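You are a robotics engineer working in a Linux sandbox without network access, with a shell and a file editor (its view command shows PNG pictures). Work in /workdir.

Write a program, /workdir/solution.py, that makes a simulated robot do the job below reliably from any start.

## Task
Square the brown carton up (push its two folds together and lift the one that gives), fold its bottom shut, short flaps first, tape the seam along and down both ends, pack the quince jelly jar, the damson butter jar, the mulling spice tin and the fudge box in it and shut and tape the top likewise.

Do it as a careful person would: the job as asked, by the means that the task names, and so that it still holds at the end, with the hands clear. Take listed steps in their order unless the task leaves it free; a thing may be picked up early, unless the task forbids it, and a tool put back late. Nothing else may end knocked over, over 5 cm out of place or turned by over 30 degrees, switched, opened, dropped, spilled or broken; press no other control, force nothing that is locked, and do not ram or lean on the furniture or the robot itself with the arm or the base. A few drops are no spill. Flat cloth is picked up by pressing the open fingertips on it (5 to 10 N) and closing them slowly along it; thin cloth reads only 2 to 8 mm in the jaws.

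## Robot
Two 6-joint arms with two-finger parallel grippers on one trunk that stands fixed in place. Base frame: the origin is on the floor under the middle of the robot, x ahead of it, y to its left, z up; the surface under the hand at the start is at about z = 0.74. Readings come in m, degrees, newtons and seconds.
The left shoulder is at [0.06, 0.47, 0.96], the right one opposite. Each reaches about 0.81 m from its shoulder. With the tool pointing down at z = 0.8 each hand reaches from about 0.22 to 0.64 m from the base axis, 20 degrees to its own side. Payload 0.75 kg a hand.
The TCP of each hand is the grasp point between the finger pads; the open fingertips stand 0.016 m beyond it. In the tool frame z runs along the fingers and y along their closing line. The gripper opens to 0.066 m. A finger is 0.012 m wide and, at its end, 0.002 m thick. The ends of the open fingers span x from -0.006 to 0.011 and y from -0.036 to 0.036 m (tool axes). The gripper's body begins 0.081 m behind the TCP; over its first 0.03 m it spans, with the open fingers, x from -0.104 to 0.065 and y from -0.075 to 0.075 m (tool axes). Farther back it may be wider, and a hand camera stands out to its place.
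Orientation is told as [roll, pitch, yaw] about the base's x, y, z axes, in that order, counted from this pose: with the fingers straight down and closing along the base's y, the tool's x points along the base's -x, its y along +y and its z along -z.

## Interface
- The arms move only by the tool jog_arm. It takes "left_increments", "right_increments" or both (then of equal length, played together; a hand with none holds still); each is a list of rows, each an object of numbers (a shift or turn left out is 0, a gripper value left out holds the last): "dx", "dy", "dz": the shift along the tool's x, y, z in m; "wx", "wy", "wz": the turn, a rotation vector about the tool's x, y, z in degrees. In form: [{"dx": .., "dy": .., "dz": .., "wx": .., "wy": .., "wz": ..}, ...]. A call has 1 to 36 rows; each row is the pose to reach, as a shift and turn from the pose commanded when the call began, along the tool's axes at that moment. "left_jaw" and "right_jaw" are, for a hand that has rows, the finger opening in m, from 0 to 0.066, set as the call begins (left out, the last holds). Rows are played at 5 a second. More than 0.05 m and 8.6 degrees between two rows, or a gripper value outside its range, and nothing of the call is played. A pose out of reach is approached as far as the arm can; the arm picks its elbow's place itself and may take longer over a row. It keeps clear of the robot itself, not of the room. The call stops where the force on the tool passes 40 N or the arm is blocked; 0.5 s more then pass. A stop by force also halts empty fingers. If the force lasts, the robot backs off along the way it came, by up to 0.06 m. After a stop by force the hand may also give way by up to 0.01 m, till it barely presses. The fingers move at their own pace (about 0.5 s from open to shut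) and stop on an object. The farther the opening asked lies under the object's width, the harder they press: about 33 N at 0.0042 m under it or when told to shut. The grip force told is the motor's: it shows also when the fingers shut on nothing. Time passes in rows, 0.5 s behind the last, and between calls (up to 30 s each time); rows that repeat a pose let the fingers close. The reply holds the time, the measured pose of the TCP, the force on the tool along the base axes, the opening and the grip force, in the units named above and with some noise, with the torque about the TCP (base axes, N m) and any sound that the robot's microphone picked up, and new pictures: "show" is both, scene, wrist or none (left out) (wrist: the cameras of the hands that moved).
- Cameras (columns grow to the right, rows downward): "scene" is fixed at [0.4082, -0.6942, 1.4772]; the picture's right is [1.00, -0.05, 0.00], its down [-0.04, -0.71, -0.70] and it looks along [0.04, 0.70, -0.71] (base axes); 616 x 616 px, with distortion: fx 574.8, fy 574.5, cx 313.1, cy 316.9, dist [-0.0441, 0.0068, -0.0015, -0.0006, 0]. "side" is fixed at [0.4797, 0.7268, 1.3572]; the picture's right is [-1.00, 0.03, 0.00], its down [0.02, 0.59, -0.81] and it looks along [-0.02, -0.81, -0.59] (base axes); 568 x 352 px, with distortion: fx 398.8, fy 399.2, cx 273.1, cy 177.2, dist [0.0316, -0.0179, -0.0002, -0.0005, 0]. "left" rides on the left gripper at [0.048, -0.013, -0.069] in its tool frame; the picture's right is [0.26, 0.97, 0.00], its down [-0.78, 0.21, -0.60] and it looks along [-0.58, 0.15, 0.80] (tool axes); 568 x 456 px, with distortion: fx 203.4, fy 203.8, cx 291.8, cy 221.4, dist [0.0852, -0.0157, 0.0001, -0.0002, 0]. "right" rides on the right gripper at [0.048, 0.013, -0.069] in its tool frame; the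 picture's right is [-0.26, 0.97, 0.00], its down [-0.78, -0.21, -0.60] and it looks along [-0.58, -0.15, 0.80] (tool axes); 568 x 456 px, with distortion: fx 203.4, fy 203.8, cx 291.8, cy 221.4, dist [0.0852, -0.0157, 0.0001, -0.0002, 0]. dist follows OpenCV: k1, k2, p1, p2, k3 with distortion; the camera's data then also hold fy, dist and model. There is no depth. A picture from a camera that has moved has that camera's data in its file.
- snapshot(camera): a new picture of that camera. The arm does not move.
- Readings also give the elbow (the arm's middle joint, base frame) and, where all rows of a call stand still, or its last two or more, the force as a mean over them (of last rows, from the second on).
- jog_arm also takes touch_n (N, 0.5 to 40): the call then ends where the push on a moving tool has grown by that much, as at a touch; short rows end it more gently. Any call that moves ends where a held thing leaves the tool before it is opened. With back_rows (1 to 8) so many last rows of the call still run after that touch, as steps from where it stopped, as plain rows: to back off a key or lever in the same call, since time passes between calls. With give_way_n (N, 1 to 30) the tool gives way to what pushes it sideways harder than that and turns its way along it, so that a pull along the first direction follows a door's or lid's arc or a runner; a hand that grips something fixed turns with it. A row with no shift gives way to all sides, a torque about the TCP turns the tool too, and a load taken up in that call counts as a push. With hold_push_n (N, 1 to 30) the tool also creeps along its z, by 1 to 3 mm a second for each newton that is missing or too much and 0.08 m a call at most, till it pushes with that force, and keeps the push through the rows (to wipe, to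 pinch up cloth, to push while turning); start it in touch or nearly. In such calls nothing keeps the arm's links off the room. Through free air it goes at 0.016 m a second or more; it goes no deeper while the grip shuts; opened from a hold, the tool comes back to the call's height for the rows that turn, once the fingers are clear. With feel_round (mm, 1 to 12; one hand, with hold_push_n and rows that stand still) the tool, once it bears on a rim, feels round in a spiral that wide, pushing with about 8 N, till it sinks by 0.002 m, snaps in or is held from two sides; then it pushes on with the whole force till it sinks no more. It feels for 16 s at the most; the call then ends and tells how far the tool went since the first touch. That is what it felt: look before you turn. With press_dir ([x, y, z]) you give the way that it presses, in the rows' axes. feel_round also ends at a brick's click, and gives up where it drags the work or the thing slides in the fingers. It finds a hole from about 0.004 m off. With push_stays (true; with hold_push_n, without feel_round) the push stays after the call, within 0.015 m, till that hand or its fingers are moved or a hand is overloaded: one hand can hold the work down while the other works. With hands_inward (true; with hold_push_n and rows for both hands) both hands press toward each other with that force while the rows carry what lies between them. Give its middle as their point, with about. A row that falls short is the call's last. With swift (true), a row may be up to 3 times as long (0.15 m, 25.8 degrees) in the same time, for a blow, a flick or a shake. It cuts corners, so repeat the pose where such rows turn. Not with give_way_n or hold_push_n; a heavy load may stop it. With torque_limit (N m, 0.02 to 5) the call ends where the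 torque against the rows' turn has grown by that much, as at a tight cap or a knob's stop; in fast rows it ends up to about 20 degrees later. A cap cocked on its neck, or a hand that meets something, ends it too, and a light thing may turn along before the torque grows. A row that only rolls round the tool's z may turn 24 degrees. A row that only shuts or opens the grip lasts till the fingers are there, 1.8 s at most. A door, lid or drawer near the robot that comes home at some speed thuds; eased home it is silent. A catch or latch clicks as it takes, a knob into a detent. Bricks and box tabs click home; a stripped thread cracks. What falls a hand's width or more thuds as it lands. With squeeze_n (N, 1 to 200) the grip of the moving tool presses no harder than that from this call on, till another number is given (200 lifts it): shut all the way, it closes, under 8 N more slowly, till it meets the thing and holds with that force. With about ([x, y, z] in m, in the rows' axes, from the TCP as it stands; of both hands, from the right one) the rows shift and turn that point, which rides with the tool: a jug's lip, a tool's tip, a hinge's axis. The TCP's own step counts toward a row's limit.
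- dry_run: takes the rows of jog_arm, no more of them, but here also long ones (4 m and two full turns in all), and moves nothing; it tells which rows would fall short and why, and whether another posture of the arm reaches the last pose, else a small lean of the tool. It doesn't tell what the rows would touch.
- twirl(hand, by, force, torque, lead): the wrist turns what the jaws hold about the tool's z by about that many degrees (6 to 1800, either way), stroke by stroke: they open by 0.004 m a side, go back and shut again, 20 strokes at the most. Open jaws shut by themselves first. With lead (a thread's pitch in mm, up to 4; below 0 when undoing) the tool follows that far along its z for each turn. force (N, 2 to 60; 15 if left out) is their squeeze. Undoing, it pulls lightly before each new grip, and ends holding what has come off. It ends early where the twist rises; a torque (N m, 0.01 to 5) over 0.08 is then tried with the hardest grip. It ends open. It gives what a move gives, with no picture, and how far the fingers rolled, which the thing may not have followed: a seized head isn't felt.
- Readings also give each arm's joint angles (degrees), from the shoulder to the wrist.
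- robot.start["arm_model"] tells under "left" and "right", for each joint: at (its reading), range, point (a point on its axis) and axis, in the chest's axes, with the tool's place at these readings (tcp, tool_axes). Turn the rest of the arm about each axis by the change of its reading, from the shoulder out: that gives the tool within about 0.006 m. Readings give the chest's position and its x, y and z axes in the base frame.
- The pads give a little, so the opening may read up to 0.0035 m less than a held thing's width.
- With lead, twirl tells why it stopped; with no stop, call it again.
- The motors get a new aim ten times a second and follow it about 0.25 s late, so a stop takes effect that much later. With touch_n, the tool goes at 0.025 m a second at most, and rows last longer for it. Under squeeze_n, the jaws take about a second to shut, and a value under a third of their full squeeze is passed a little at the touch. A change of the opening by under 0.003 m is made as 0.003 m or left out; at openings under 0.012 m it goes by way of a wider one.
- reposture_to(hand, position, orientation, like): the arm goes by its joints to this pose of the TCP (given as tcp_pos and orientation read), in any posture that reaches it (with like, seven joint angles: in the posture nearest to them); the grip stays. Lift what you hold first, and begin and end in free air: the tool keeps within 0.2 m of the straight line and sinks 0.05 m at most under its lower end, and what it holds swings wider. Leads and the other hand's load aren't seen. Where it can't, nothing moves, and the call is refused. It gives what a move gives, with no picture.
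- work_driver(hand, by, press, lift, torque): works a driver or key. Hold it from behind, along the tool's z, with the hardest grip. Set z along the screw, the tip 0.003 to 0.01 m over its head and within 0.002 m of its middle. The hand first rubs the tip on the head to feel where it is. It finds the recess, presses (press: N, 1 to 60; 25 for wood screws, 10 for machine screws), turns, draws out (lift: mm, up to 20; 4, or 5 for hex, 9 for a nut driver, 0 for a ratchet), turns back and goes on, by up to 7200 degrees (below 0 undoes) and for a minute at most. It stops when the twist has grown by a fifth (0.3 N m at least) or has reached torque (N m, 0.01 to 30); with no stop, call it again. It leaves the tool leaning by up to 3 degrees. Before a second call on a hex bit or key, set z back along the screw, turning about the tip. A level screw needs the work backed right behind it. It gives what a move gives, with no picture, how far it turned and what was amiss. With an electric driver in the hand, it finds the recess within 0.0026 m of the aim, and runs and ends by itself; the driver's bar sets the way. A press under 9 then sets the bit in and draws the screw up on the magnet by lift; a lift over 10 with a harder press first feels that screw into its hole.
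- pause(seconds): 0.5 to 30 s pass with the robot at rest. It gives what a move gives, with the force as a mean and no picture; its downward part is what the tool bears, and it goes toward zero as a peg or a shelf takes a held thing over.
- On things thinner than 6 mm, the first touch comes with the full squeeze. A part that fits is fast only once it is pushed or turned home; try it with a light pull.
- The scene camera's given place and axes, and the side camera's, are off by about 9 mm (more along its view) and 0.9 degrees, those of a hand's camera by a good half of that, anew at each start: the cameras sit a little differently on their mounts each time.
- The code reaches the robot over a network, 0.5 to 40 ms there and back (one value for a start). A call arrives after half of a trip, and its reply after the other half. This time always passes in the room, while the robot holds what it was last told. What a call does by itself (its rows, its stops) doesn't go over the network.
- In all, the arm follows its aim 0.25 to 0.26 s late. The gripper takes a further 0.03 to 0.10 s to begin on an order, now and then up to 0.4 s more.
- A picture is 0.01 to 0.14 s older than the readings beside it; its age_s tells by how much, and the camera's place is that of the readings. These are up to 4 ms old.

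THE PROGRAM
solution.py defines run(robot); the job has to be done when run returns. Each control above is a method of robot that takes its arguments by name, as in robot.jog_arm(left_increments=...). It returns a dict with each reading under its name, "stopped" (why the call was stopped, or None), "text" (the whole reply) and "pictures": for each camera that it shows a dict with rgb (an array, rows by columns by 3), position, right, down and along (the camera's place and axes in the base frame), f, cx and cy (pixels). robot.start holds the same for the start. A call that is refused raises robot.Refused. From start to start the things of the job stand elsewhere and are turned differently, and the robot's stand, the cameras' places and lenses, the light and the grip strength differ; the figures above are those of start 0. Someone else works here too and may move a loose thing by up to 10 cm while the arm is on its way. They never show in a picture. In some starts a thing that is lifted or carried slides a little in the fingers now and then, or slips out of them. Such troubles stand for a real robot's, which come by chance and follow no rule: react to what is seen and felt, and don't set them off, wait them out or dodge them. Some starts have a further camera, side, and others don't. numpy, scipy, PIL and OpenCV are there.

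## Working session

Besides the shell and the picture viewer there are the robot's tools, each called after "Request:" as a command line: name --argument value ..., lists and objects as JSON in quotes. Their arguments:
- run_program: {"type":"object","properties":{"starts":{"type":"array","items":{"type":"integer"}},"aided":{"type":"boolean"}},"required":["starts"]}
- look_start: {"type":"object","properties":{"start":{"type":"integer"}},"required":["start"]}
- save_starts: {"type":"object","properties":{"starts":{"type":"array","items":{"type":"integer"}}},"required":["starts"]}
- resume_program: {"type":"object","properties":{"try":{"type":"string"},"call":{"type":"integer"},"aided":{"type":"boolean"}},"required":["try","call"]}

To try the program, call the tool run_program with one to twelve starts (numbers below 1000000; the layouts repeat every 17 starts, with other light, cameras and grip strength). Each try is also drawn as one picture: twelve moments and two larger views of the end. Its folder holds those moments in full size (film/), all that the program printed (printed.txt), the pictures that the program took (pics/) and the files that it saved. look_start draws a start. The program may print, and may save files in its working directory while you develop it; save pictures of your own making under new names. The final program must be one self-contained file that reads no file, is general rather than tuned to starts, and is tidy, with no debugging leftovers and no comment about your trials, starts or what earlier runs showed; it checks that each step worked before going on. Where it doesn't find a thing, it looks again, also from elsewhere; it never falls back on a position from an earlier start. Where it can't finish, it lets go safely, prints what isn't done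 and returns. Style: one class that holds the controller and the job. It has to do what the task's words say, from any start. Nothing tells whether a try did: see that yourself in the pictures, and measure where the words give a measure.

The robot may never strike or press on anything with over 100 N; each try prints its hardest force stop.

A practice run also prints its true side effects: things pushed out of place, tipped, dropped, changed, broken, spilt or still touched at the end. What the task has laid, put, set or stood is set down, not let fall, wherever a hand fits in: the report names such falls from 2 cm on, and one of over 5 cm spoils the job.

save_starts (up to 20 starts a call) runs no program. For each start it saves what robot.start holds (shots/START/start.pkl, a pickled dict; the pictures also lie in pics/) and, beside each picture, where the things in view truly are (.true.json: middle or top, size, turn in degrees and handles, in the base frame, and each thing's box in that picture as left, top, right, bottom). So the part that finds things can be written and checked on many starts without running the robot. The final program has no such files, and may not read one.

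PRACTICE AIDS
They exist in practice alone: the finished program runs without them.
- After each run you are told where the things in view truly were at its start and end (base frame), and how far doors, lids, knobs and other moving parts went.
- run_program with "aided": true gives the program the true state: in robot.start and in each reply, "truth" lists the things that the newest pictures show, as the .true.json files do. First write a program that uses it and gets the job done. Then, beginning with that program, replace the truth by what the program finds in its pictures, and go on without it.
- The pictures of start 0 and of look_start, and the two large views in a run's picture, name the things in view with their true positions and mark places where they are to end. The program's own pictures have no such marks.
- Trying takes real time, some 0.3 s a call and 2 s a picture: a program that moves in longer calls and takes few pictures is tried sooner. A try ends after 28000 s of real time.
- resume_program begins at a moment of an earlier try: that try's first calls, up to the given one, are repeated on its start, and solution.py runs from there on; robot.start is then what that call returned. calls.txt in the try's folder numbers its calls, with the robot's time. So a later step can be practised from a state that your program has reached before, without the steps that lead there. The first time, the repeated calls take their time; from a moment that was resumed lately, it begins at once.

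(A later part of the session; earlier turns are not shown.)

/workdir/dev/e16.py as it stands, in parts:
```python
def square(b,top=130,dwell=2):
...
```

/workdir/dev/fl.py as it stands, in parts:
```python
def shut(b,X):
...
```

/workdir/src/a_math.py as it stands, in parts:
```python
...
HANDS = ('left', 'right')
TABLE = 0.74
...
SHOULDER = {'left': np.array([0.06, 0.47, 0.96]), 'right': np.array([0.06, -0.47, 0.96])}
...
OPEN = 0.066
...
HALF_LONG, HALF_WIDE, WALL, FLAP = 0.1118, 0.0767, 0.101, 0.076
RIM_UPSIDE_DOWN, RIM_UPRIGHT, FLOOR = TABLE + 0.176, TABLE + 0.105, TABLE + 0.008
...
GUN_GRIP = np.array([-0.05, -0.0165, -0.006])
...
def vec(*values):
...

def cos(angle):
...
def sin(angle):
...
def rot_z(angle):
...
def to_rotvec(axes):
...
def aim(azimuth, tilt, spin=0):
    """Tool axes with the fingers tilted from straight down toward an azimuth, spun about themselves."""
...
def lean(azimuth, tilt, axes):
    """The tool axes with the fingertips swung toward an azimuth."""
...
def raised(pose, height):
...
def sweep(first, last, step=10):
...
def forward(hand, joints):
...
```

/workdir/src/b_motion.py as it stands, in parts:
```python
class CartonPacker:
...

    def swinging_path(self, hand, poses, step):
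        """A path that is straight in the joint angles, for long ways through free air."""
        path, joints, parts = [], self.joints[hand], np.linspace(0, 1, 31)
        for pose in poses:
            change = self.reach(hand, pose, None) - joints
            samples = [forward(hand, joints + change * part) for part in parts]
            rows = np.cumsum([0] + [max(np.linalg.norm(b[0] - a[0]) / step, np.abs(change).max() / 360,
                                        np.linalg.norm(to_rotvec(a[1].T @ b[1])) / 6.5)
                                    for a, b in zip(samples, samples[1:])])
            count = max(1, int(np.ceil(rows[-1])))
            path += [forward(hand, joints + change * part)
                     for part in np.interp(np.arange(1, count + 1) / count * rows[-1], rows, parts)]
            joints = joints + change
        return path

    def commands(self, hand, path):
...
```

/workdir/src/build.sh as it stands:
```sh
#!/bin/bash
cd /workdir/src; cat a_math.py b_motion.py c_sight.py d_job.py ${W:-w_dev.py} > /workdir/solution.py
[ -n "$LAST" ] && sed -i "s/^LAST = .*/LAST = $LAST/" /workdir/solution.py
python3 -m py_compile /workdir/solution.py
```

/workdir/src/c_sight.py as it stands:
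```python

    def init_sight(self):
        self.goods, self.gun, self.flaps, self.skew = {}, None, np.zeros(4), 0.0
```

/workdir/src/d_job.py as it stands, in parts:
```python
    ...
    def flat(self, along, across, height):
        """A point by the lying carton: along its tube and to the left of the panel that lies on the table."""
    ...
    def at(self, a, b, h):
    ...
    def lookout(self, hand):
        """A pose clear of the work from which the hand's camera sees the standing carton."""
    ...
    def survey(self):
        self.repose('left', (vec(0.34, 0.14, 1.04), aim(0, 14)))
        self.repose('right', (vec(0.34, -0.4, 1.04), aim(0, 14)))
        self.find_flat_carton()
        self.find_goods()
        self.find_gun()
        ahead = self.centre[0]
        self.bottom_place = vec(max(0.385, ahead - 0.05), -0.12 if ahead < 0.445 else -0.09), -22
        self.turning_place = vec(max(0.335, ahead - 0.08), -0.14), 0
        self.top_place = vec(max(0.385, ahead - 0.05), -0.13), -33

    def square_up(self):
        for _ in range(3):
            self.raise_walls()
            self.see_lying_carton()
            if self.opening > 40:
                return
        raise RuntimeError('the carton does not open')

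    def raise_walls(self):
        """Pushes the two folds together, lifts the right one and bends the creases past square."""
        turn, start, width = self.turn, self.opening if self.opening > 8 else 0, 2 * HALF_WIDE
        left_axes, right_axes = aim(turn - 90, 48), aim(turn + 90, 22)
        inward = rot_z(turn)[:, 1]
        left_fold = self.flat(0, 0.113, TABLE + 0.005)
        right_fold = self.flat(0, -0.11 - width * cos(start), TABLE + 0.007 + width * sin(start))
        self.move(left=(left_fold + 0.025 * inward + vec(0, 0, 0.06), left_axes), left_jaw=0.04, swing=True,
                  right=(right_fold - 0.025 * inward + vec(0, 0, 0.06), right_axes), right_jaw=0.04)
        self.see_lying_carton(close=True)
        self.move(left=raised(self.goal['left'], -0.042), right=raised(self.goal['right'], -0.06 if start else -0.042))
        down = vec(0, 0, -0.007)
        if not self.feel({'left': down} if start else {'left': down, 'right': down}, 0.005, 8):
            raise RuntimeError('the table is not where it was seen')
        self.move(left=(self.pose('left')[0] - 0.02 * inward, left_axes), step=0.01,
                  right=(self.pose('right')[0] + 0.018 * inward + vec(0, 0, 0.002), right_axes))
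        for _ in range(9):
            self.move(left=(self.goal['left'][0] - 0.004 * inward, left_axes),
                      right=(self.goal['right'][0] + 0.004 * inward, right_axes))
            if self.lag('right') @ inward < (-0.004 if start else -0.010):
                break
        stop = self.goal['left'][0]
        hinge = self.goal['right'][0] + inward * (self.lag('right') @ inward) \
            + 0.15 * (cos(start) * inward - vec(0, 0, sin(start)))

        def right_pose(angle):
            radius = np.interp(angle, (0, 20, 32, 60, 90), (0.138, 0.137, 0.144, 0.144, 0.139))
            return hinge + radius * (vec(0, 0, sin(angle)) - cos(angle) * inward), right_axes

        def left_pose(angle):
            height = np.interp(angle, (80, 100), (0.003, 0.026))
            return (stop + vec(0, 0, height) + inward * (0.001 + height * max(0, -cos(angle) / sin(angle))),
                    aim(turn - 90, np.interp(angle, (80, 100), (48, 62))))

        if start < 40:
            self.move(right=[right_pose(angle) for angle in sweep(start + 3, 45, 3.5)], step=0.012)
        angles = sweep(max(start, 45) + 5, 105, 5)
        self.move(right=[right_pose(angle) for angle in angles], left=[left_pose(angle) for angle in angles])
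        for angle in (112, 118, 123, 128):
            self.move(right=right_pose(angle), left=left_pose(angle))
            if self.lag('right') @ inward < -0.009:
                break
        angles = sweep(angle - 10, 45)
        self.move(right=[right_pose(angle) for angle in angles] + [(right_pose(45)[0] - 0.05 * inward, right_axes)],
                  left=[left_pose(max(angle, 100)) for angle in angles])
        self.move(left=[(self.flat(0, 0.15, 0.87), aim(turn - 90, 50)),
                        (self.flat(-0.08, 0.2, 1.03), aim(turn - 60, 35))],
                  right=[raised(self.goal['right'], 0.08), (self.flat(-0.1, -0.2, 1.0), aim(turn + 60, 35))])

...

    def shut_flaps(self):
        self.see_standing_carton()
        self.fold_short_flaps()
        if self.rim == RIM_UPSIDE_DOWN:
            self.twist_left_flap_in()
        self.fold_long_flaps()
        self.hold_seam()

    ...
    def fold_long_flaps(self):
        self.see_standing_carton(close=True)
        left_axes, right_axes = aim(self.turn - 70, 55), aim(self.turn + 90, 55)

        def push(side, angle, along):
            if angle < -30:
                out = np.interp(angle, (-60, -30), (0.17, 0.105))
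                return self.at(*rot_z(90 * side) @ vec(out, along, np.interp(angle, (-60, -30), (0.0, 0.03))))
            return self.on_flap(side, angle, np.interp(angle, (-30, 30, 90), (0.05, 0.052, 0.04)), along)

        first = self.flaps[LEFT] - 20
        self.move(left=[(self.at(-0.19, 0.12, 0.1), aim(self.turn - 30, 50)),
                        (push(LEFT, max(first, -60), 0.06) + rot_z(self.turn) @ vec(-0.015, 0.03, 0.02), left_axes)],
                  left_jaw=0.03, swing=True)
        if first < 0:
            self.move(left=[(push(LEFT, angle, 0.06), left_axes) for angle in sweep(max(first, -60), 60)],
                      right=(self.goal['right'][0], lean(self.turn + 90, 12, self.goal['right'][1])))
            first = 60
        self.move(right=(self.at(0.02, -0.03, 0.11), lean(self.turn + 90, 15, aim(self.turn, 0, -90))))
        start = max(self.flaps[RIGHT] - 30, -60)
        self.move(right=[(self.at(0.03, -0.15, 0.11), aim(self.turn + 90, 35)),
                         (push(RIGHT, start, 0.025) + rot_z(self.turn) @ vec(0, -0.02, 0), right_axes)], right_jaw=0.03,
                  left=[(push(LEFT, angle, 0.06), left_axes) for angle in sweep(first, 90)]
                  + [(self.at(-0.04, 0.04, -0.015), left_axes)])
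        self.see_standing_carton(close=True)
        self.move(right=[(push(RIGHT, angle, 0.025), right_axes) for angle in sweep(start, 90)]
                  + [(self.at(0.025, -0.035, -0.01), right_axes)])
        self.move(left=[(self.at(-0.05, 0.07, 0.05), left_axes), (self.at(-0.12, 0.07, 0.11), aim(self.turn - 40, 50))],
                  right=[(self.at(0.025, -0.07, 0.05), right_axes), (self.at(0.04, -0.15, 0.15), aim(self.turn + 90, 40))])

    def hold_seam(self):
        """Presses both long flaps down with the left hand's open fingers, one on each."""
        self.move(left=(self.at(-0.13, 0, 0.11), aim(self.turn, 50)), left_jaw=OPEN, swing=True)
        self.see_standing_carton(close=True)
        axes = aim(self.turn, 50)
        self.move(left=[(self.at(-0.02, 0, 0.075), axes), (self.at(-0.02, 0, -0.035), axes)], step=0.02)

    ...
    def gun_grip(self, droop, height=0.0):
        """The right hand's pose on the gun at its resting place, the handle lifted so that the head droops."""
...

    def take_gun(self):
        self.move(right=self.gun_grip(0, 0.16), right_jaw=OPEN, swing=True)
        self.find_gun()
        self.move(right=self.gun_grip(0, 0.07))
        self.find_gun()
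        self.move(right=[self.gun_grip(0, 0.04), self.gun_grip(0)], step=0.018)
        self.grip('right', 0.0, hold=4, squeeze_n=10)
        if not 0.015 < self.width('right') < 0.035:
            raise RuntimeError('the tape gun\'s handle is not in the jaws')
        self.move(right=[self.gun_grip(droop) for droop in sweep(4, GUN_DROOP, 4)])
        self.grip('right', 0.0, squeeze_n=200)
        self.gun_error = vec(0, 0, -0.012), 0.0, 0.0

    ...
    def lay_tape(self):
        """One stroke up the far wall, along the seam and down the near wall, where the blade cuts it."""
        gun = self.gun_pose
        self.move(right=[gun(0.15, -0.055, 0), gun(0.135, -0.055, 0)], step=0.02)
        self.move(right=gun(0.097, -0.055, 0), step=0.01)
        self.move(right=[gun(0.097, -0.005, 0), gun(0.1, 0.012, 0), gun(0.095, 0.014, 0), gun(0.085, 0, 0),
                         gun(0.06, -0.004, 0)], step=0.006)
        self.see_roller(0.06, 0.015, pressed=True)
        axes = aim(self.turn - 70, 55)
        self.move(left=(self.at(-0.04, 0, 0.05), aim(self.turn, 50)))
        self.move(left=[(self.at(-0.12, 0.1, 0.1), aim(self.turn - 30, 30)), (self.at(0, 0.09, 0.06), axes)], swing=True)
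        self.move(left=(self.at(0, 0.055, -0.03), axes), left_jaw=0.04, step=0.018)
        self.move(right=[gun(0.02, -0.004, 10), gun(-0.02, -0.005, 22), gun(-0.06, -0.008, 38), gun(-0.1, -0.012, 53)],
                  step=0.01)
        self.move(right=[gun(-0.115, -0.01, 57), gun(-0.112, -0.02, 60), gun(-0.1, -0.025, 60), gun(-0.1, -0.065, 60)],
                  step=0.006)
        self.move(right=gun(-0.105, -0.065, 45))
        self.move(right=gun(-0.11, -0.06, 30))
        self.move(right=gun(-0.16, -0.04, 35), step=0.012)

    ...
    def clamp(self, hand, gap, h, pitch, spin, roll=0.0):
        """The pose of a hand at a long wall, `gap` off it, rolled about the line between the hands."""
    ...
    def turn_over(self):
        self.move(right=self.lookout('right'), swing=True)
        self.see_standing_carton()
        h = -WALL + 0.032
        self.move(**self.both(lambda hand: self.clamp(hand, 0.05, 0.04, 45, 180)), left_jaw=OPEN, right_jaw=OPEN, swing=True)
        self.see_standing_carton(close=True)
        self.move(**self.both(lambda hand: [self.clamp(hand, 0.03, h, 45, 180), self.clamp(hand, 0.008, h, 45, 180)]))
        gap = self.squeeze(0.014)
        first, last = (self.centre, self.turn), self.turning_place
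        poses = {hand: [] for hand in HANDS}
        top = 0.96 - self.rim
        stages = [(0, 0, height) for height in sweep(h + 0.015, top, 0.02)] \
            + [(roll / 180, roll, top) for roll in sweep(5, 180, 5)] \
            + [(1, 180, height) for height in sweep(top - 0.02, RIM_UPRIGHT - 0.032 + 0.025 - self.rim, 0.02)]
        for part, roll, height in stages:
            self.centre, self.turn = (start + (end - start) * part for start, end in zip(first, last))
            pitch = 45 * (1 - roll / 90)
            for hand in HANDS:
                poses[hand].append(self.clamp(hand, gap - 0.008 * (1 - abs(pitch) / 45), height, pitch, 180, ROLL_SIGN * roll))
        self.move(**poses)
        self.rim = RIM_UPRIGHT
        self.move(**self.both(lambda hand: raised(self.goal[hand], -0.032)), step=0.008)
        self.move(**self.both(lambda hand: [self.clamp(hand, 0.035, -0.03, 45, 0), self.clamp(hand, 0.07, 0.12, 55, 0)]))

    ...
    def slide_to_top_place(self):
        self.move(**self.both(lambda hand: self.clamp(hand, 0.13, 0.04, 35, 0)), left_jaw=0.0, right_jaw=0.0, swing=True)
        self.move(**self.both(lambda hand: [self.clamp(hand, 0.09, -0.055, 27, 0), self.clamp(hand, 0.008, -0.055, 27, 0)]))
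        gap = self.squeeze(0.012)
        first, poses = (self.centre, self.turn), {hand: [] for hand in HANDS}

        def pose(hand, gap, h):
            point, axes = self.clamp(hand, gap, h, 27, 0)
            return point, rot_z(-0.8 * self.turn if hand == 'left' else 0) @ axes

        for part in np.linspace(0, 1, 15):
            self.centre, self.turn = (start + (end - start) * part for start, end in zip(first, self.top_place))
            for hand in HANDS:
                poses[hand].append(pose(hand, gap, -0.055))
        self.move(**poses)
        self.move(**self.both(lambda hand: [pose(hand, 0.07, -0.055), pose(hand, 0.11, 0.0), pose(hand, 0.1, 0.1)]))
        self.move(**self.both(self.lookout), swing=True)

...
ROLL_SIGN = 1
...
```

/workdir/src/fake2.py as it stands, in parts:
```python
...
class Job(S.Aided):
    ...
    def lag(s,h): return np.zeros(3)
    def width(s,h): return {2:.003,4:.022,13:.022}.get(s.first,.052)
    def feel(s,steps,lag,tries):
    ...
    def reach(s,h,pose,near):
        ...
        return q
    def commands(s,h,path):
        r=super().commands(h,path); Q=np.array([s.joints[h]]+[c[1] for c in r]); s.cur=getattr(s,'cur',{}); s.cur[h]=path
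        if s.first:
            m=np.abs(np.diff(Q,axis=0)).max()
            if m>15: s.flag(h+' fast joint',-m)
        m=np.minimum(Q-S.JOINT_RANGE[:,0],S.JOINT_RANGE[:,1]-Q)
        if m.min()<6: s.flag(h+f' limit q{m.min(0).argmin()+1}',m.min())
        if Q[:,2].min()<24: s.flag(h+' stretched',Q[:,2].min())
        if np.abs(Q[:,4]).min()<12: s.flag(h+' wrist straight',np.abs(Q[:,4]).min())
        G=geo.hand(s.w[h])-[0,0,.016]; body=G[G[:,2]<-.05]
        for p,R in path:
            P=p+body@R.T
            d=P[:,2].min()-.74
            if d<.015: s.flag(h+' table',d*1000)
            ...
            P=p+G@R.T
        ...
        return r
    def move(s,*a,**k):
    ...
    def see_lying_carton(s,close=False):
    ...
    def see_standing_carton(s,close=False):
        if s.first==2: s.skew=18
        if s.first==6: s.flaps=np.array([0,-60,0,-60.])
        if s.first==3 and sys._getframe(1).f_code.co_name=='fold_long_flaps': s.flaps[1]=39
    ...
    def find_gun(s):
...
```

```bash
cd /workdir/src && python3 - <<'E'
import re
s=open('b_motion.py').read()
a=s.index("    def swinging_path"); b=s.index("    def commands")
s=s[:a]+'''    def swinging_path(self, hand, poses, step):
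        """Straight lines for the fingertips on which the tool turns evenly by the joints, for long ways."""
        path, point, joints, parts = [], self.goal[hand][0], self.joints[hand], np.linspace(0, 1, 31)
        for pose in poses:
            change, shift = self.reach(hand, pose, None) - joints, pose[0] - point
            samples = [forward(hand, joints + change * part)[1] for part in parts]
            rows = np.cumsum([0] + [max(np.linalg.norm(shift) / 30 / step, np.abs(change).max() / 30 / 12,
                                        np.linalg.norm(to_rotvec(a.T @ b)) / 6.5) for a, b in zip(samples, samples[1:])])
            count = max(1, int(np.ceil(rows[-1])))
            path += [(point + shift * part, forward(hand, joints + change * part)[1])
                     for part in np.interp(np.arange(1, count + 1) / count * rows[-1], rows, parts)]
            point, joints = pose[0], joints + change
        return path

'''+s[b:]
open('b_motion.py','w').write(s)

s=open('d_job.py').read()
a=s.index("        ahead = self.centre[0]"); b=s.index("    def square_up")
s=s[:a]+'''        ahead = self.centre[0]
        self.bottom_place = vec(max(0.385, ahead - 0.08), -0.115), -22
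        self.turning_place = vec(max(0.335, ahead - 0.1), -0.14), 0
        self.top_place = vec(max(0.385, ahead - 0.08), -0.13), -33

'''+s[b:]
a=s.index("    def raise_walls"); b=s.index("    def shut_flaps")
s=s[:a]+'''    def raise_walls(self):
        """Pushes the two folds together, lifts the right one and bends the creases past square."""
        turn, start = self.turn, self.opening if self.opening > 8 else 0
        along, inward, up = rot_z(turn).T
        left_fold = self.flat(0, 0.113, TABLE + 0.005)
        right_fold = self.flat(0, -0.11 - 2 * HALF_WIDE * cos(start), TABLE + 0.007 + 2 * HALF_WIDE * sin(start))
        tilt = np.interp(np.linalg.norm(left_fold - SHOULDER['left']), (0.62, 0.73), (25, 52))
        left_axes, right_axes = aim(turn - 66, tilt), aim(turn + 90, 22)
        self.move(left=(left_fold + 0.02 * inward + 0.09 * up, left_axes), left_jaw=0.0, swing=True,
                  right=(right_fold - 0.025 * inward + 0.09 * up, right_axes), right_jaw=0.04)
        self.see_lying_carton(close=True)
        self.move(left=raised(self.goal['left'], -0.072), right=raised(self.goal['right'], -0.09 if start else -0.072))
        if not self.feel({hand: -0.007 * up for hand in HANDS[:1 if start else 2]}, 0.005, 8):
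            raise RuntimeError('the table is not where it was seen')
        self.move(left=(self.pose('left')[0] - 0.015 * inward, left_axes), step=0.01,
                  right=(self.pose('right')[0] + 0.018 * inward + 0.002 * up, right_axes))
        for _ in range(9):
            self.move(left=(self.goal['left'][0] - 0.003 * inward, left_axes),
                      right=(self.goal['right'][0] + 0.005 * inward, right_axes))
            if self.lag('right') @ inward < (-0.004 if start else -0.010):
                break
        stop = self.goal['left'][0]
        hinge = self.goal['right'][0] + inward * (self.lag('right') @ inward) + 0.15 * (cos(start) * inward - sin(start) * up)
        room = min((place - left_fold[:2]) @ inward[:2] for place, _ in self.goods.values())

        def shift(angle):
            """The carton is carried off the robot's stand early on and away from the goods later."""
            return (np.clip(0.395 - self.centre[0], 0, 0.025) * np.clip(angle / 20, 0, 1) * along
                    - np.clip(0.225 - room, 0, 0.06) * np.clip((angle - 50) / 40, 0, 1) * inward)

        def right_pose(angle):
            radius = np.interp(angle, (0, 20, 32, 60, 90), (0.138, 0.137, 0.144, 0.144, 0.139))
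            return hinge + shift(angle) + radius * (sin(angle) * up - cos(angle) * inward), right_axes

        def left_pose(angle):
            height = np.interp(angle, (25, 45, 80, 100), (0, 0.002, 0.003, 0.026))
            return (stop + shift(angle) + height * (up + inward * np.tan(np.radians(max(angle - 90, 0)))),
                    aim(turn - np.interp(angle, (50, 95), (66, 86)), np.interp(angle, (50, 100), (tilt, 62))))

        for angles in (sweep(start + 3, max(start + 3, 45), 3.5), sweep(max(start, 45) + 4, 105, 4)):
            self.move(right=[right_pose(angle) for angle in angles], left=[left_pose(angle) for angle in angles])
        for angle in (112, 118, 123, 128):
            self.move(right=right_pose(angle), left=left_pose(angle))
            if self.lag('right') @ inward < -0.009:
                break
        angles = sweep(angle - 10, 40)
        back = [(right_pose(angle)[0] + shift(90) - shift(angle), right_axes) for angle in angles]
        self.move(right=back + [(back[-1][0] - 0.04 * inward, right_axes)], left=[left_pose(max(angle, 100)) for angle in angles])
        self.move(left=[raised(self.goal['left'], 0.13), (self.flat(-0.06, 0.15, 1.04), aim(turn - 60, 30))], swing=True,
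                  right=[raised(self.goal['right'], 0.1), (self.flat(-0.1, -0.22, 1.04), aim(turn + 50, 30))])

    def stand_up(self):
        """Pinches the upper wall, stands the tube bottom up and shears it square."""
        def roof(along, tilt, height=0.0):
            return (self.flat(along, -2 * HALF_WIDE * cos(self.opening) + 0.01,
                              TABLE + 0.005 + 2 * HALF_WIDE * sin(self.opening) + height), aim(self.turn, tilt, -90))

        self.move(right=roof(-0.15, 50, 0.1), right_jaw=OPEN, swing=True)
        self.see_lying_carton(close=True)
        self.move(right=roof(-0.145, 56, 0.012))
        self.move(right=[roof(-0.1, 60, 0.012), roof(-0.06, 70, 0.012), roof(-0.033, 85, 0.008)], step=0.016)
        self.grip('right', 0.0)
        if not 0.001 < self.width('right') < 0.008:
            raise RuntimeError('the carton\\'s wall is not in the jaws')
        self.move(right=raised(self.goal['right'], 0.98 - self.goal['right'][0][2]))
        pitched = self.turn + 90
        self.centre, self.turn = self.bottom_place
        self.rim = RIM_UPSIDE_DOWN

        def hanging(azimuth, height):
            return self.at(0, 0, height) + rot_z(azimuth) @ vec(0, -HALF_WIDE, 0), aim(azimuth, 0)

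        self.move(right=[(vec(0.45, -0.17, 0.99), aim(pitched, 0)), hanging(pitched + 25, 0.045), hanging(180 + self.turn, 0.015)],
                  left=[(self.at(-0.2, 0.14, 0.15), aim(self.turn - 15, 35)), (self.at(-0.22, -0.01, 0.13), aim(self.turn, 50))],
                  swing=True)
        self.feel({'right': vec(0, 0, -0.007)}, 0.004, 8)
        self.see_standing_carton()
        axes = aim(self.turn, 50)
        self.centre = self.at(HALF_WIDE * sin(self.skew), 0, 0)[:2]
        self.move(left=[(self.at(-0.2, -0.035, 0.07), axes), (self.at(-0.19, -0.035, 0.015), axes),
                        (self.at(-0.15, -0.035, 0.015), axes)], left_jaw=0.0)
        self.move(left=(self.at(-0.095, -0.035, 0.015), axes), step=0.012)
        self.move(left=[(self.at(-0.16, -0.035, 0.015), axes), (self.at(-0.19, -0.02, 0.08), axes)], left_jaw=0.04)
        self.grip('right', 0.05)
        axes = aim(180 + self.turn, 0)
        self.move(right=[(self.at(0, 0.07, 0.04), lean(self.turn + 90, 8, axes)),
                         (self.at(0, 0.06, 0.1), lean(self.turn + 90, 18, axes)),
                         (self.at(0.02, 0, 0.14), lean(self.turn + 90, 15, aim(self.turn + 130, 0)))])

'''+s[b:]
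s=s.replace("""        self.move(left=[(self.at(-0.05, 0.07, 0.05), left_axes), (self.at(-0.12, 0.07, 0.11), aim(self.turn - 40, 50))],
                  right=[(self.at(0.025, -0.07, 0.05), right_axes), (self.at(0.04, -0.15, 0.15), aim(self.turn + 90, 40))])
""","""        self.move(left=(self.at(-0.05, 0.07, 0.07), left_axes), right=(self.at(0.025, -0.07, 0.07), right_axes))
""")
s=s.replace("""        self.move(left=(self.at(-0.13, 0, 0.11), aim(self.turn, 50)), left_jaw=OPEN, swing=True)
""","""        self.move(left=(self.at(-0.13, 0, 0.11), aim(self.turn, 50)), left_jaw=OPEN, right=self.lookout('right'), swing=True)
""")
s=s.replace("""        self.move(left=[(self.at(-0.12, 0.1, 0.1), aim(self.turn - 30, 30)), (self.at(0, 0.09, 0.06), axes)], swing=True)
""","""        self.move(left=[(self.at(-0.08, 0.07, 0.06), aim(self.turn - 30, 30)), (self.at(0, 0.07, 0.05), axes)], swing=True)
""")
a=s.index("        first, last = (self.centre, self.turn), self.turning_place"); b=s.index("        self.move(**poses)\n        self.rim = RIM_UPRIGHT")
s=s[:a]+'''        first, poses = (self.centre, self.turn), {hand: [] for hand in HANDS}
        top, low = 0.95 - self.rim, RIM_UPRIGHT - 0.007 - self.rim
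        stages = [(0.5 * part, 0, 45 - 15 * part, h + (top - h) * part ** 0.7) for part in np.linspace(0, 1, 9)[1:]] \\
            + [(0.5 + 0.5 * part, 180 * part, 30 - 60 * part, top) for part in np.linspace(0, 1, 34)[1:]] \\
            + [(1, 180, -30 - 15 * part, top + (low - top) * part) for part in np.linspace(0, 1, 7)[1:]]
        for part, roll, pitch, height in stages:
            self.centre, self.turn = (start + (end - start) * part for start, end in zip(first, self.turning_place))
            for hand in HANDS:
                poses[hand].append(self.clamp(hand, gap - 0.008 * (1 - abs(pitch) / 45), height, pitch, 180, ROLL_SIGN * roll))
'''+s[b:]
s=s.replace("""        self.move(right=self.gun_grip(0, 0.16), right_jaw=OPEN, swing=True)
        self.find_gun()
        self.move(right=self.gun_grip(0, 0.07))
        self.find_gun()
""","""        self.suit_gun_to_wrist()
        self.move(right=self.gun_grip(0, 0.16), right_jaw=OPEN, swing=True)
        self.find_gun()
        self.suit_gun_to_wrist()
        self.move(right=self.gun_grip(0, 0.07), swing=True)
""")
s=s.replace("""    def take_gun(self):
""","""    def suit_gun_to_wrist(self):
        \"\"\"The wrist has a dead sector; there the jaws turn the gun by a few degrees as they shut.\"\"\"
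        middle, yaw = self.gun
        grip = middle + rot_z(yaw) @ GUN_GRIP
        toward = np.degrees(np.arctan2(grip[1] - SHOULDER['right'][1], grip[0] - SHOULDER['right'][0]))
        if abs(yaw - toward) < 10:
            yaw = toward + (10 if yaw - toward > -3 else -10)
        self.gun = grip - rot_z(yaw) @ GUN_GRIP, yaw

    def take_gun(self):
""")
open('d_job.py','w').write(s)
s=open('fake2.py').read()
s=s.replace("        if s.first==2: s.skew=18\n","")
open('fake2.py','w').write(s)
E
bash build.sh; time python3 fake2.py
```

```text
0 FAIL step 5 left [ 0.375 -0.074  0.95 ] z[ 0.145 -0.962 -0.233] q=[  49.875   30.873   97.587  123.143   37.454 -177.076] [('turn_over', 600)]
1 FAIL step 5 left [ 0.343 -0.074  0.95 ] z[ 0.145 -0.962 -0.233] q=[ 53.195  28.018 102.907 129.885  36.867 177.128] [('turn_over', 600)]
2 FAIL step 5 left [ 0.375 -0.074  0.95 ] z[ 0.145 -0.962 -0.233] q=[  49.875   30.873   97.587  123.143   37.454 -177.076] [('turn_over', 600)]
3 FAIL step 5 left [ 0.343 -0.074  0.95 ] z[ 0.145 -0.962 -0.233] q=[ 53.195  28.018 102.907 129.885  36.867 177.128] [('turn_over', 600)]
4 FAIL step 5 left [ 0.343 -0.074  0.95 ] z[ 0.145 -0.962 -0.233] q=[ 53.195  28.018 102.907 129.885  36.867 177.128] [('turn_over', 600)]
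5 FAIL step 5 left [ 0.343 -0.074  0.95 ] z[ 0.145 -0.962 -0.233] q=[ 53.195  28.018 102.907 129.885  36.867 177.128] [('turn_over', 600)]
6 FAIL step 5 left [ 0.343 -0.074  0.95 ] z[ 0.145 -0.962 -0.233] q=[ 53.195  28.018 102.907 129.885  36.867 177.128] [('turn_over', 600)]
7 FAIL step 5 left [ 0.375 -0.074  0.95 ] z[ 0.145 -0.962 -0.233] q=[  49.875   30.873   97.587  123.143   37.454 -177.076] [('turn_over', 600)]
8 FAIL step 5 left [ 0.343 -0.074  0.95 ] z[ 0.145 -0.962 -0.233] q=[ 53.195  28.018 102.907 129.885  36.867 177.128] [('turn_over', 600)]
9 FAIL step 5 left [ 0.343 -0.074  0.95 ] z[ 0.145 -0.962 -0.233] q=[ 53.195  28.018 102.907 129.885  36.867 177.128] [('turn_over', 600)]
10 FAIL step 5 left [ 0.343 -0.074  0.95 ] z[ 0.145 -0.962 -0.233] q=[ 53.195  28.018 102.907 129.885  36.867 177.128] [('turn_over', 600)]
11 FAIL step 5 left [ 0.343 -0.074  0.95 ] z[ 0.145 -0.962 -0.233] q=[ 53.195  28.018 102.907 129.885  36.867 177.128] [('turn_over', 600)]
12 FAIL step 5 left [ 0.343 -0.074  0.95 ] z[ 0.145 -0.962 -0.233] q=[ 53.195  28.018 102.907 129.885  36.867 177.128] [('turn_over', 600)]
13 FAIL step 5 left [ 0.343 -0.074  0.95 ] z[ 0.145 -0.962 -0.233] q=[ 53.195  28.018 102.907 129.885  36.867 177.128] [('turn_over', 600)]
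14 FAIL step 5 left [ 0.375 -0.074  0.95 ] z[ 0.145 -0.962 -0.233] q=[  49.875   30.873   97.587  123.143   37.454 -177.076] [('turn_over', 600)]
15 FAIL step 5 left [ 0.343 -0.074  0.95 ] z[ 0.145 -0.962 -0.233] q=[ 53.195  28.018 102.907 129.885  36.867 177.128] [('turn_over', 600)]
16 FAIL step 5 left [ 0.343 -0.074  0.95 ] z[ 0.145 -0.962 -0.233] q=[ 53.195  28.018 102.907 129.885  36.867 177.128] [('turn_over', 600)]

1 raise_walls 327 left wrist straight : 10:6 13:6
1 raise_walls 328 left fudge box : 16:4
1 raise_walls 328 left wrist straight : 10:5 13:5
1 raise_walls 330 left fudge box : 16:6
1 raise_walls 330 left wrist straight : 10:5 13:5
1 raise_walls 333 left wrist straight : 10:6 13:6
1 raise_walls 356 left fast joint : 4:-17 6:-16 11:-16 15:-18
1 raise_walls 356 left limit q2 : 2:6
1 raise_walls 356 left table : 2:10 10:12 13:12
1 raise_walls 356 left wrist straight : 10:10 13:10
2 stand_up 375 right platform : 13 layouts, worst (3, 18)
2 stand_up 376 right platform : 13 layouts, worst (3, 4)
2 stand_up 377 right platform : 9 layouts, worst (3, 18)
3 fold_long_flaps 458 hands : 17 layouts, worst (0, 24)
3 fold_long_flaps 467 right fast joint : 17 layouts, worst (0, -16)
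3 fold_short_flaps 429 hands : 17 layouts, worst (0, 20)
3 twist_left_flap_in 442 hands : 17 layouts, worst (0, 27)
3 twist_left_flap_in 443 hands : 17 layouts, worst (0, 25)
4 put_gun_back 523 right limit q6 : 8 layouts, worst (0, 3)
4 put_gun_back 524 right limit q6 : 8 layouts, worst (0, 3)
4 put_gun_back 526 right limit q6 : 6 layouts, worst (0, 5)
4 put_gun_back 527 right limit q6 : 6 layouts, worst (0, 5)
4 take_gun 510 right limit q6 : 6 layouts, worst (0, 5)
4 take_gun 513 right limit q6 : 6 layouts, worst (0, 5)
4 take_gun 514 right limit q6 : 6 layouts, worst (0, 5)
4 take_gun 515 right limit q6 : 6 layouts, worst (0, 5)
4 take_gun 518 right limit q6 : 8 layouts, worst (0, 3)
4 take_gun 519 right limit q6 : 8 layouts, worst (0, 3)
4 tape_seam 532 right limit q6 : 8 layouts, worst (0, 3)
4 tape_seam 533 right limit q6 : 8 layouts, worst (0, 3)
5 turn_over 584 right limit q6 : 6 layouts, worst (0, 5)
real	0m34.164s
user	0m32.721s
sys	0m0.131s
```

```bash
cd /workdir/src; ls -la; wc -l *.py; cat build.sh; cat a_math.py
```

```text
total 92
drwxr-xr-x 2 agent agent  4096 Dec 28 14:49 .
drwxr-xr-x 9 agent agent  4096 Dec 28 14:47 ..
-rw-r--r-- 1 agent agent  5186 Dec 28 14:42 a_math.py
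-rw-r--r-- 1 agent agent  7029 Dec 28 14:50 b_motion.py
-rw-r--r-- 1 agent agent   231 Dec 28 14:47 build.sh
-rw-r--r-- 1 agent agent   108 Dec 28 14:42 c_sight.py
-rw-r--r-- 1 agent agent 25897 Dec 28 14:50 d_job.py
-rw-r--r-- 1 agent agent  6055 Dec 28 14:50 fake2.py
-rw-r--r-- 1 agent agent   457 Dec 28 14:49 guns.json
-rw-r--r-- 1 agent agent   829 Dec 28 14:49 t1.py
-rw-r--r-- 1 agent agent   899 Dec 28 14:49 t2.py
-rw-r--r-- 1 agent agent  9747 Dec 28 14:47 w_dev.py
  131 a_math.py
  138 b_motion.py
    3 c_sight.py
  456 d_job.py
  107 fake2.py
   14 t1.py
   11 t2.py
  196 w_dev.py
 1056 total
#!/bin/bash
cd /workdir/src; cat a_math.py b_motion.py c_sight.py d_job.py ${W:-w_dev.py} > /workdir/solution.py
[ -n "$LAST" ] && sed -i "s/^LAST = .*/LAST = $LAST/" /workdir/solution.py
python3 -m py_compile /workdir/solution.py
"""Erects a flat carton, tapes its bottom, packs four goods in it and tapes its top.

A pose is a pair (point between the fingertips, tool axes). The standing carton's own
coordinates are a along the seam, b to the left of it and h up from the rim.
"""
import cv2
import numpy as np
from scipy.spatial.transform import Rotation

HANDS = ('left', 'right')
TABLE = 0.74

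# Arms
SHOULDER = {'left': np.array([0.06, 0.47, 0.96]), 'right': np.array([0.06, -0.47, 0.96])}
JOINT_SIGN = {'left': np.array([-1, 1, 1, -1, 1, -1]), 'right': np.ones(6)}
JOINT_RANGE = np.array([[-175, 175], [-104, 70], [2, 178], [-175, 175], [-105, 126], [-175, 175]])
UPPER_ARM, ELBOW_OFFSET, FOREARM, WRIST_TO_TIP, TCP_TO_TIP = 0.3, 0.05955, 0.3, 0.2157, 0.016
TOOL_DOWN = np.diag([-1.0, 1.0, -1.0])
OPEN = 0.066

# Carton, between the middles of its walls
HALF_LONG, HALF_WIDE, WALL, FLAP = 0.1118, 0.0767, 0.101, 0.076
RIM_UPSIDE_DOWN, RIM_UPRIGHT, FLOOR = TABLE + 0.176, TABLE + 0.105, TABLE + 0.008
FAR, LEFT, NEAR, RIGHT = range(4)

# Goods: width in the jaws and height
GOODS = {'fudge box': (0.052, 0.036), 'spice tin': (0.052, 0.05),
         'quince jar': (0.054, 0.072), 'damson jar': (0.054, 0.072)}
BOARD = TABLE + 0.008

# Tape gun: u runs from the handle to the head, v across it, w up as it lies
GUN_MIDDLE_HEIGHT = TABLE + 0.029
GUN_GRIP = np.array([-0.05, -0.0165, -0.006])
GUN_ROLLER = np.array([0.1415, -0.05, 0.0])
GUN_DROOP = 48


def vec(*values):
    return np.array(values, float)


def cos(angle):
    return np.cos(np.radians(angle))


def sin(angle):
    return np.sin(np.radians(angle))


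def rot_x(angle):
    return np.array([[1, 0, 0], [0, cos(angle), -sin(angle)], [0, sin(angle), cos(angle)]])


def rot_y(angle):
    return np.array([[cos(angle), 0, sin(angle)], [0, 1, 0], [-sin(angle), 0, cos(angle)]])


def rot_z(angle):
    return np.array([[cos(angle), -sin(angle), 0], [sin(angle), cos(angle), 0], [0, 0, 1]])


def from_rotvec(turn):
    return Rotation.from_rotvec(turn, degrees=True).as_matrix()


def to_rotvec(axes):
    return Rotation.from_matrix(axes).as_rotvec(degrees=True)


def aim(azimuth, tilt, spin=0):
    """Tool axes with the fingers tilted from straight down toward an azimuth, spun about themselves."""
    return rot_z(azimuth) @ rot_y(180 - tilt) @ rot_z(spin)


def lean(azimuth, tilt, axes):
    """The tool axes with the fingertips swung toward an azimuth."""
    return rot_z(azimuth) @ rot_y(-tilt) @ rot_z(-azimuth) @ axes


def raised(pose, height):
    return pose[0] + vec(0, 0, height), pose[1]


def sweep(first, last, step=10):
    return np.linspace(first, last, int(np.ceil(abs(last - first) / step)) + 1)


def arm_chain(hand, joints):
    """The elbow, the wrist, the fingertip pose and the six joint axes."""
    q = joints * JOINT_SIGN[hand]
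    waist = rot_z(q[0])
    elbow = SHOULDER[hand] + waist @ rot_y(q[1]) @ vec(ELBOW_OFFSET, 0, UPPER_ARM)
    forearm = waist @ rot_y(q[1] + q[2])
    wrist = elbow + FOREARM * forearm[:, 2]
    rolled = forearm @ rot_z(q[3])
    tool = rolled @ rot_y(q[4]) @ rot_z(q[5])
    axes = np.array([vec(0, 0, 1), waist[:, 1], waist[:, 1], forearm[:, 2], rolled[:, 1], tool[:, 2]])
    return elbow, wrist, (wrist + WRIST_TO_TIP * tool[:, 2], tool), axes * JOINT_SIGN[hand][:, None]


def forward(hand, joints):
    return arm_chain(hand, joints)[2]


def inverse(hand, pose, near=None):
    """Joint angles for a pose, nearest to `near` or else with the wrist bent down; None out of reach."""
    wrist = pose[0] - WRIST_TO_TIP * pose[1][:, 2] - SHOULDER[hand]
    out, reach = np.hypot(wrist[0], wrist[1]), np.linalg.norm(wrist)
    upper, offset = np.hypot(ELBOW_OFFSET, UPPER_ARM), np.arctan2(ELBOW_OFFSET, UPPER_ARM)
    if not 0.05 < reach < upper + FOREARM:
        return None
    lift = np.arccos((upper ** 2 + reach ** 2 - FOREARM ** 2) / (2 * upper * reach))
    bend = np.arccos((upper ** 2 + FOREARM ** 2 - reach ** 2) / (2 * upper * FOREARM))
    arm = np.degrees([np.arctan2(wrist[1], wrist[0]), np.arctan2(out, wrist[2]) - lift - offset,
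                      np.pi - bend + offset])
    m = (rot_z(arm[0]) @ rot_y(arm[1] + arm[2])).T @ pose[1]
    options = [np.r_[arm, np.degrees([np.arctan2(s * m[1, 2], s * m[0, 2]), s * np.arccos(np.clip(m[2, 2], -1, 1)),
                                      np.arctan2(s * m[2, 1], -s * m[2, 0])])] * JOINT_SIGN[hand] for s in (1, -1)]
    joints = options[0] if near is None else min(options, key=lambda q: np.abs(q - near).sum())
    return joints if np.all((joints > JOINT_RANGE[:, 0]) & (joints < JOINT_RANGE[:, 1])) else None


def friction_lag(hand, joints, sense):
    """How far each joint trails its command after turning in the given sense (-1 to 1)."""
    elbow, wrist, (_, tool), _ = arm_chain(hand, joints)
    elbow, wrist = elbow - SHOULDER[hand], wrist - SHOULDER[hand]
    outward = vec(wrist[0], wrist[1], 0) / np.hypot(wrist[0], wrist[1])
    load = 9.81 * (0.775 * elbow + 1.275 * wrist + 0.063 * tool[:, 2]) @ outward
    rising = vec(-0.12, -0.55 + 0.12 * load, 0, -0.2, -0.22, -0.2)
    falling = vec(0.12, 0.4 + 0.25 * load, 0.8, 0.2, 0.22, 0.2)
    return (rising + falling) / 2 + (rising - falling) / 2 * sense
```

```bash
cd /workdir/src; cat b_motion.py; cat c_sight.py
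```

```text
class CartonPacker:
    """The controller of both arms, the eyes and the job."""

    def __init__(self, robot):
        self.robot = robot
        self.reading = robot.start
        self.joints = {hand: self.read_joints(hand) for hand in HANDS}
        self.goal = {hand: self.pose(hand) for hand in HANDS}
        self.sent = dict(self.goal)
        self.sense = {hand: np.zeros(6) for hand in HANDS}
        self.sounds = []
        self.init_sight()

    # ---------------------------------------------------------------- moving

    def call(self, control, **arguments):
        reply = getattr(self.robot, control)(**arguments)
        self.reading = {**self.reading, 'stopped': None, **reply}
        for line in reply.get('text', '').splitlines():
            if line.startswith('heard:'):
                self.sounds += [sound.strip() for sound in line[6:].split(',')]
        return reply

    def read_pose(self, hand):
        axes = Rotation.from_euler('xyz', self.reading[hand + '_orientation'], degrees=True).as_matrix() @ TOOL_DOWN
        return np.array(self.reading[hand + '_tcp_pos']) + TCP_TO_TIP * axes[:, 2], axes

    def read_joints(self, hand):
        return np.delete(np.array(self.reading[hand + '_joint angles'], float), 2)

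    def pose(self, hand):
        return self.read_pose(hand)

    def lag(self, hand):
        """How far the fingertips are held off their goal."""
        return self.pose(hand)[0] - self.goal[hand][0]

    def width(self, hand):
        return self.reading[hand + '_grip_width']

    def reach(self, hand, pose, near):
        joints = inverse(hand, pose, near)
        if joints is None:
            raise RuntimeError(f'a place is out of the {hand} arm\'s reach')
        return joints

    def straight_path(self, hand, poses, step):
        path, (point, axes) = [], self.goal[hand]
        for end_point, end_axes in poses:
            turn = to_rotvec(axes.T @ end_axes)
            count = max(1, int(np.ceil(max(np.linalg.norm(end_point - point) / step, np.linalg.norm(turn) / 6.2))))
            path += [(point + (end_point - point) * part, axes @ from_rotvec(turn * part))
                     for part in np.arange(1, count + 1) / count]
            point, axes = end_point, end_axes
        return path

    def swinging_path(self, hand, poses, step):
        """Straight lines for the fingertips on which the tool turns evenly by the joints, for long ways."""
        path, point, joints, parts = [], self.goal[hand][0], self.joints[hand], np.linspace(0, 1, 31)
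        for pose in poses:
            change, shift = self.reach(hand, pose, None) - joints, pose[0] - point
            samples = [forward(hand, joints + change * part)[1] for part in parts]
            rows = np.cumsum([0] + [max(np.linalg.norm(shift) / 30 / step, np.abs(change).max() / 30 / 12,
                                        np.linalg.norm(to_rotvec(a.T @ b)) / 6.5) for a, b in zip(samples, samples[1:])])
            count = max(1, int(np.ceil(rows[-1])))
            path += [(point + shift * part, forward(hand, joints + change * part)[1])
                     for part in np.interp(np.arange(1, count + 1) / count * rows[-1], rows, parts)]
            point, joints = pose[0], joints + change
        return path

    def commands(self, hand, path):
        """For each pose of a path: the pose to send, the joint angles and their sense of turning."""
        joints, sense, result = self.joints[hand], self.sense[hand], []
        for pose in path:
            following = self.reach(hand, pose, joints)
            sense = np.clip(sense + (following - joints) / 0.25, -1, 1)
            joints = following
            result.append((forward(hand, joints - friction_lag(hand, joints, sense)), joints, sense))
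        return result

    def row(self, hand, pose):
        point, axes = self.sent[hand]
        shift = axes.T @ (pose[0] - point - TCP_TO_TIP * (pose[1][:, 2] - axes[:, 2]))
        return dict(zip(('dx', 'dy', 'dz', 'wx', 'wy', 'wz'), map(float, [*shift, *to_rotvec(axes.T @ pose[1])])))

    def move(self, step=0.028, hold=0, swing=False, **orders):
        """Takes the hands given as left= and right= through a pose or a list of poses."""
        paths = {}
        for hand in HANDS:
            poses = orders.pop(hand, None)
            if poses is not None:
                plan = self.swinging_path if swing else self.straight_path
                paths[hand] = plan(hand, poses if isinstance(poses, list) else [poses], step)
        count = max(map(len, paths.values())) + hold
        paths = {hand: path + path[-1:] * (count - len(path)) for hand, path in paths.items()}
        planned = {hand: self.commands(hand, path) for hand, path in paths.items()}
        done = 0
        while done < count:
            rows = {hand + '_increments': [self.row(hand, command[0]) for command in commands[done:done + 36]]
                    for hand, commands in planned.items()}
            stop = self.call('jog_arm', **rows, **orders).get('stopped')
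            if stop:
                for hand in HANDS if 'force' in stop else paths:
                    self.sent[hand], self.goal[hand] = self.read_pose(hand), self.pose(hand)
                    self.joints[hand] = self.read_joints(hand)
                if 'held thing left' not in stop:
                    raise RuntimeError('an arm was blocked')
                done = min(done + int(stop.split('row ')[1].split()[0]), count - 1)
                return self.move(step, **{hand: path[done:] for hand, path in paths.items()})
            done = min(done + 36, count)
            for hand, path in paths.items():
                self.sent[hand], self.joints[hand], self.sense[hand] = planned[hand][done - 1]
                self.goal[hand] = path[done - 1]

    def repose(self, hand, pose):
        """Goes to a pose from any posture, which also tells exactly what the arm is commanded."""
        self.joints[hand] = self.reach(hand, pose, None)
        point, axes = self.sent[hand] = self.commands(hand, [pose])[0][0]
        self.goal[hand] = pose
        self.call('reposture_to', hand=hand, position=(point - TCP_TO_TIP * axes[:, 2]).tolist(),
                  orientation=Rotation.from_matrix(axes @ TOOL_DOWN).as_euler('xyz', degrees=True).tolist(),
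                  like=np.insert(self.joints[hand], 2, 0).tolist())

    def grip(self, hand, opening, hold=2, **options):
        self.move(hold=hold, **{hand: self.goal[hand], hand + '_jaw': opening}, **options)

    def feel(self, steps, lag, tries):
        """Steps each hand by its given shift until something holds it back by `lag`."""
        steps = dict(steps)
        for _ in range(tries):
            self.move(**{hand: (self.goal[hand][0] + shift, self.goal[hand][1]) for hand, shift in steps.items()})
            steps = {hand: shift for hand, shift in steps.items()
                     if -self.lag(hand) @ shift / np.linalg.norm(shift) < lag}
            if not steps:
                return True
        return False

    def init_sight(self):
        self.goods, self.gun, self.flaps, self.skew = {}, None, np.zeros(4), 0.0
```

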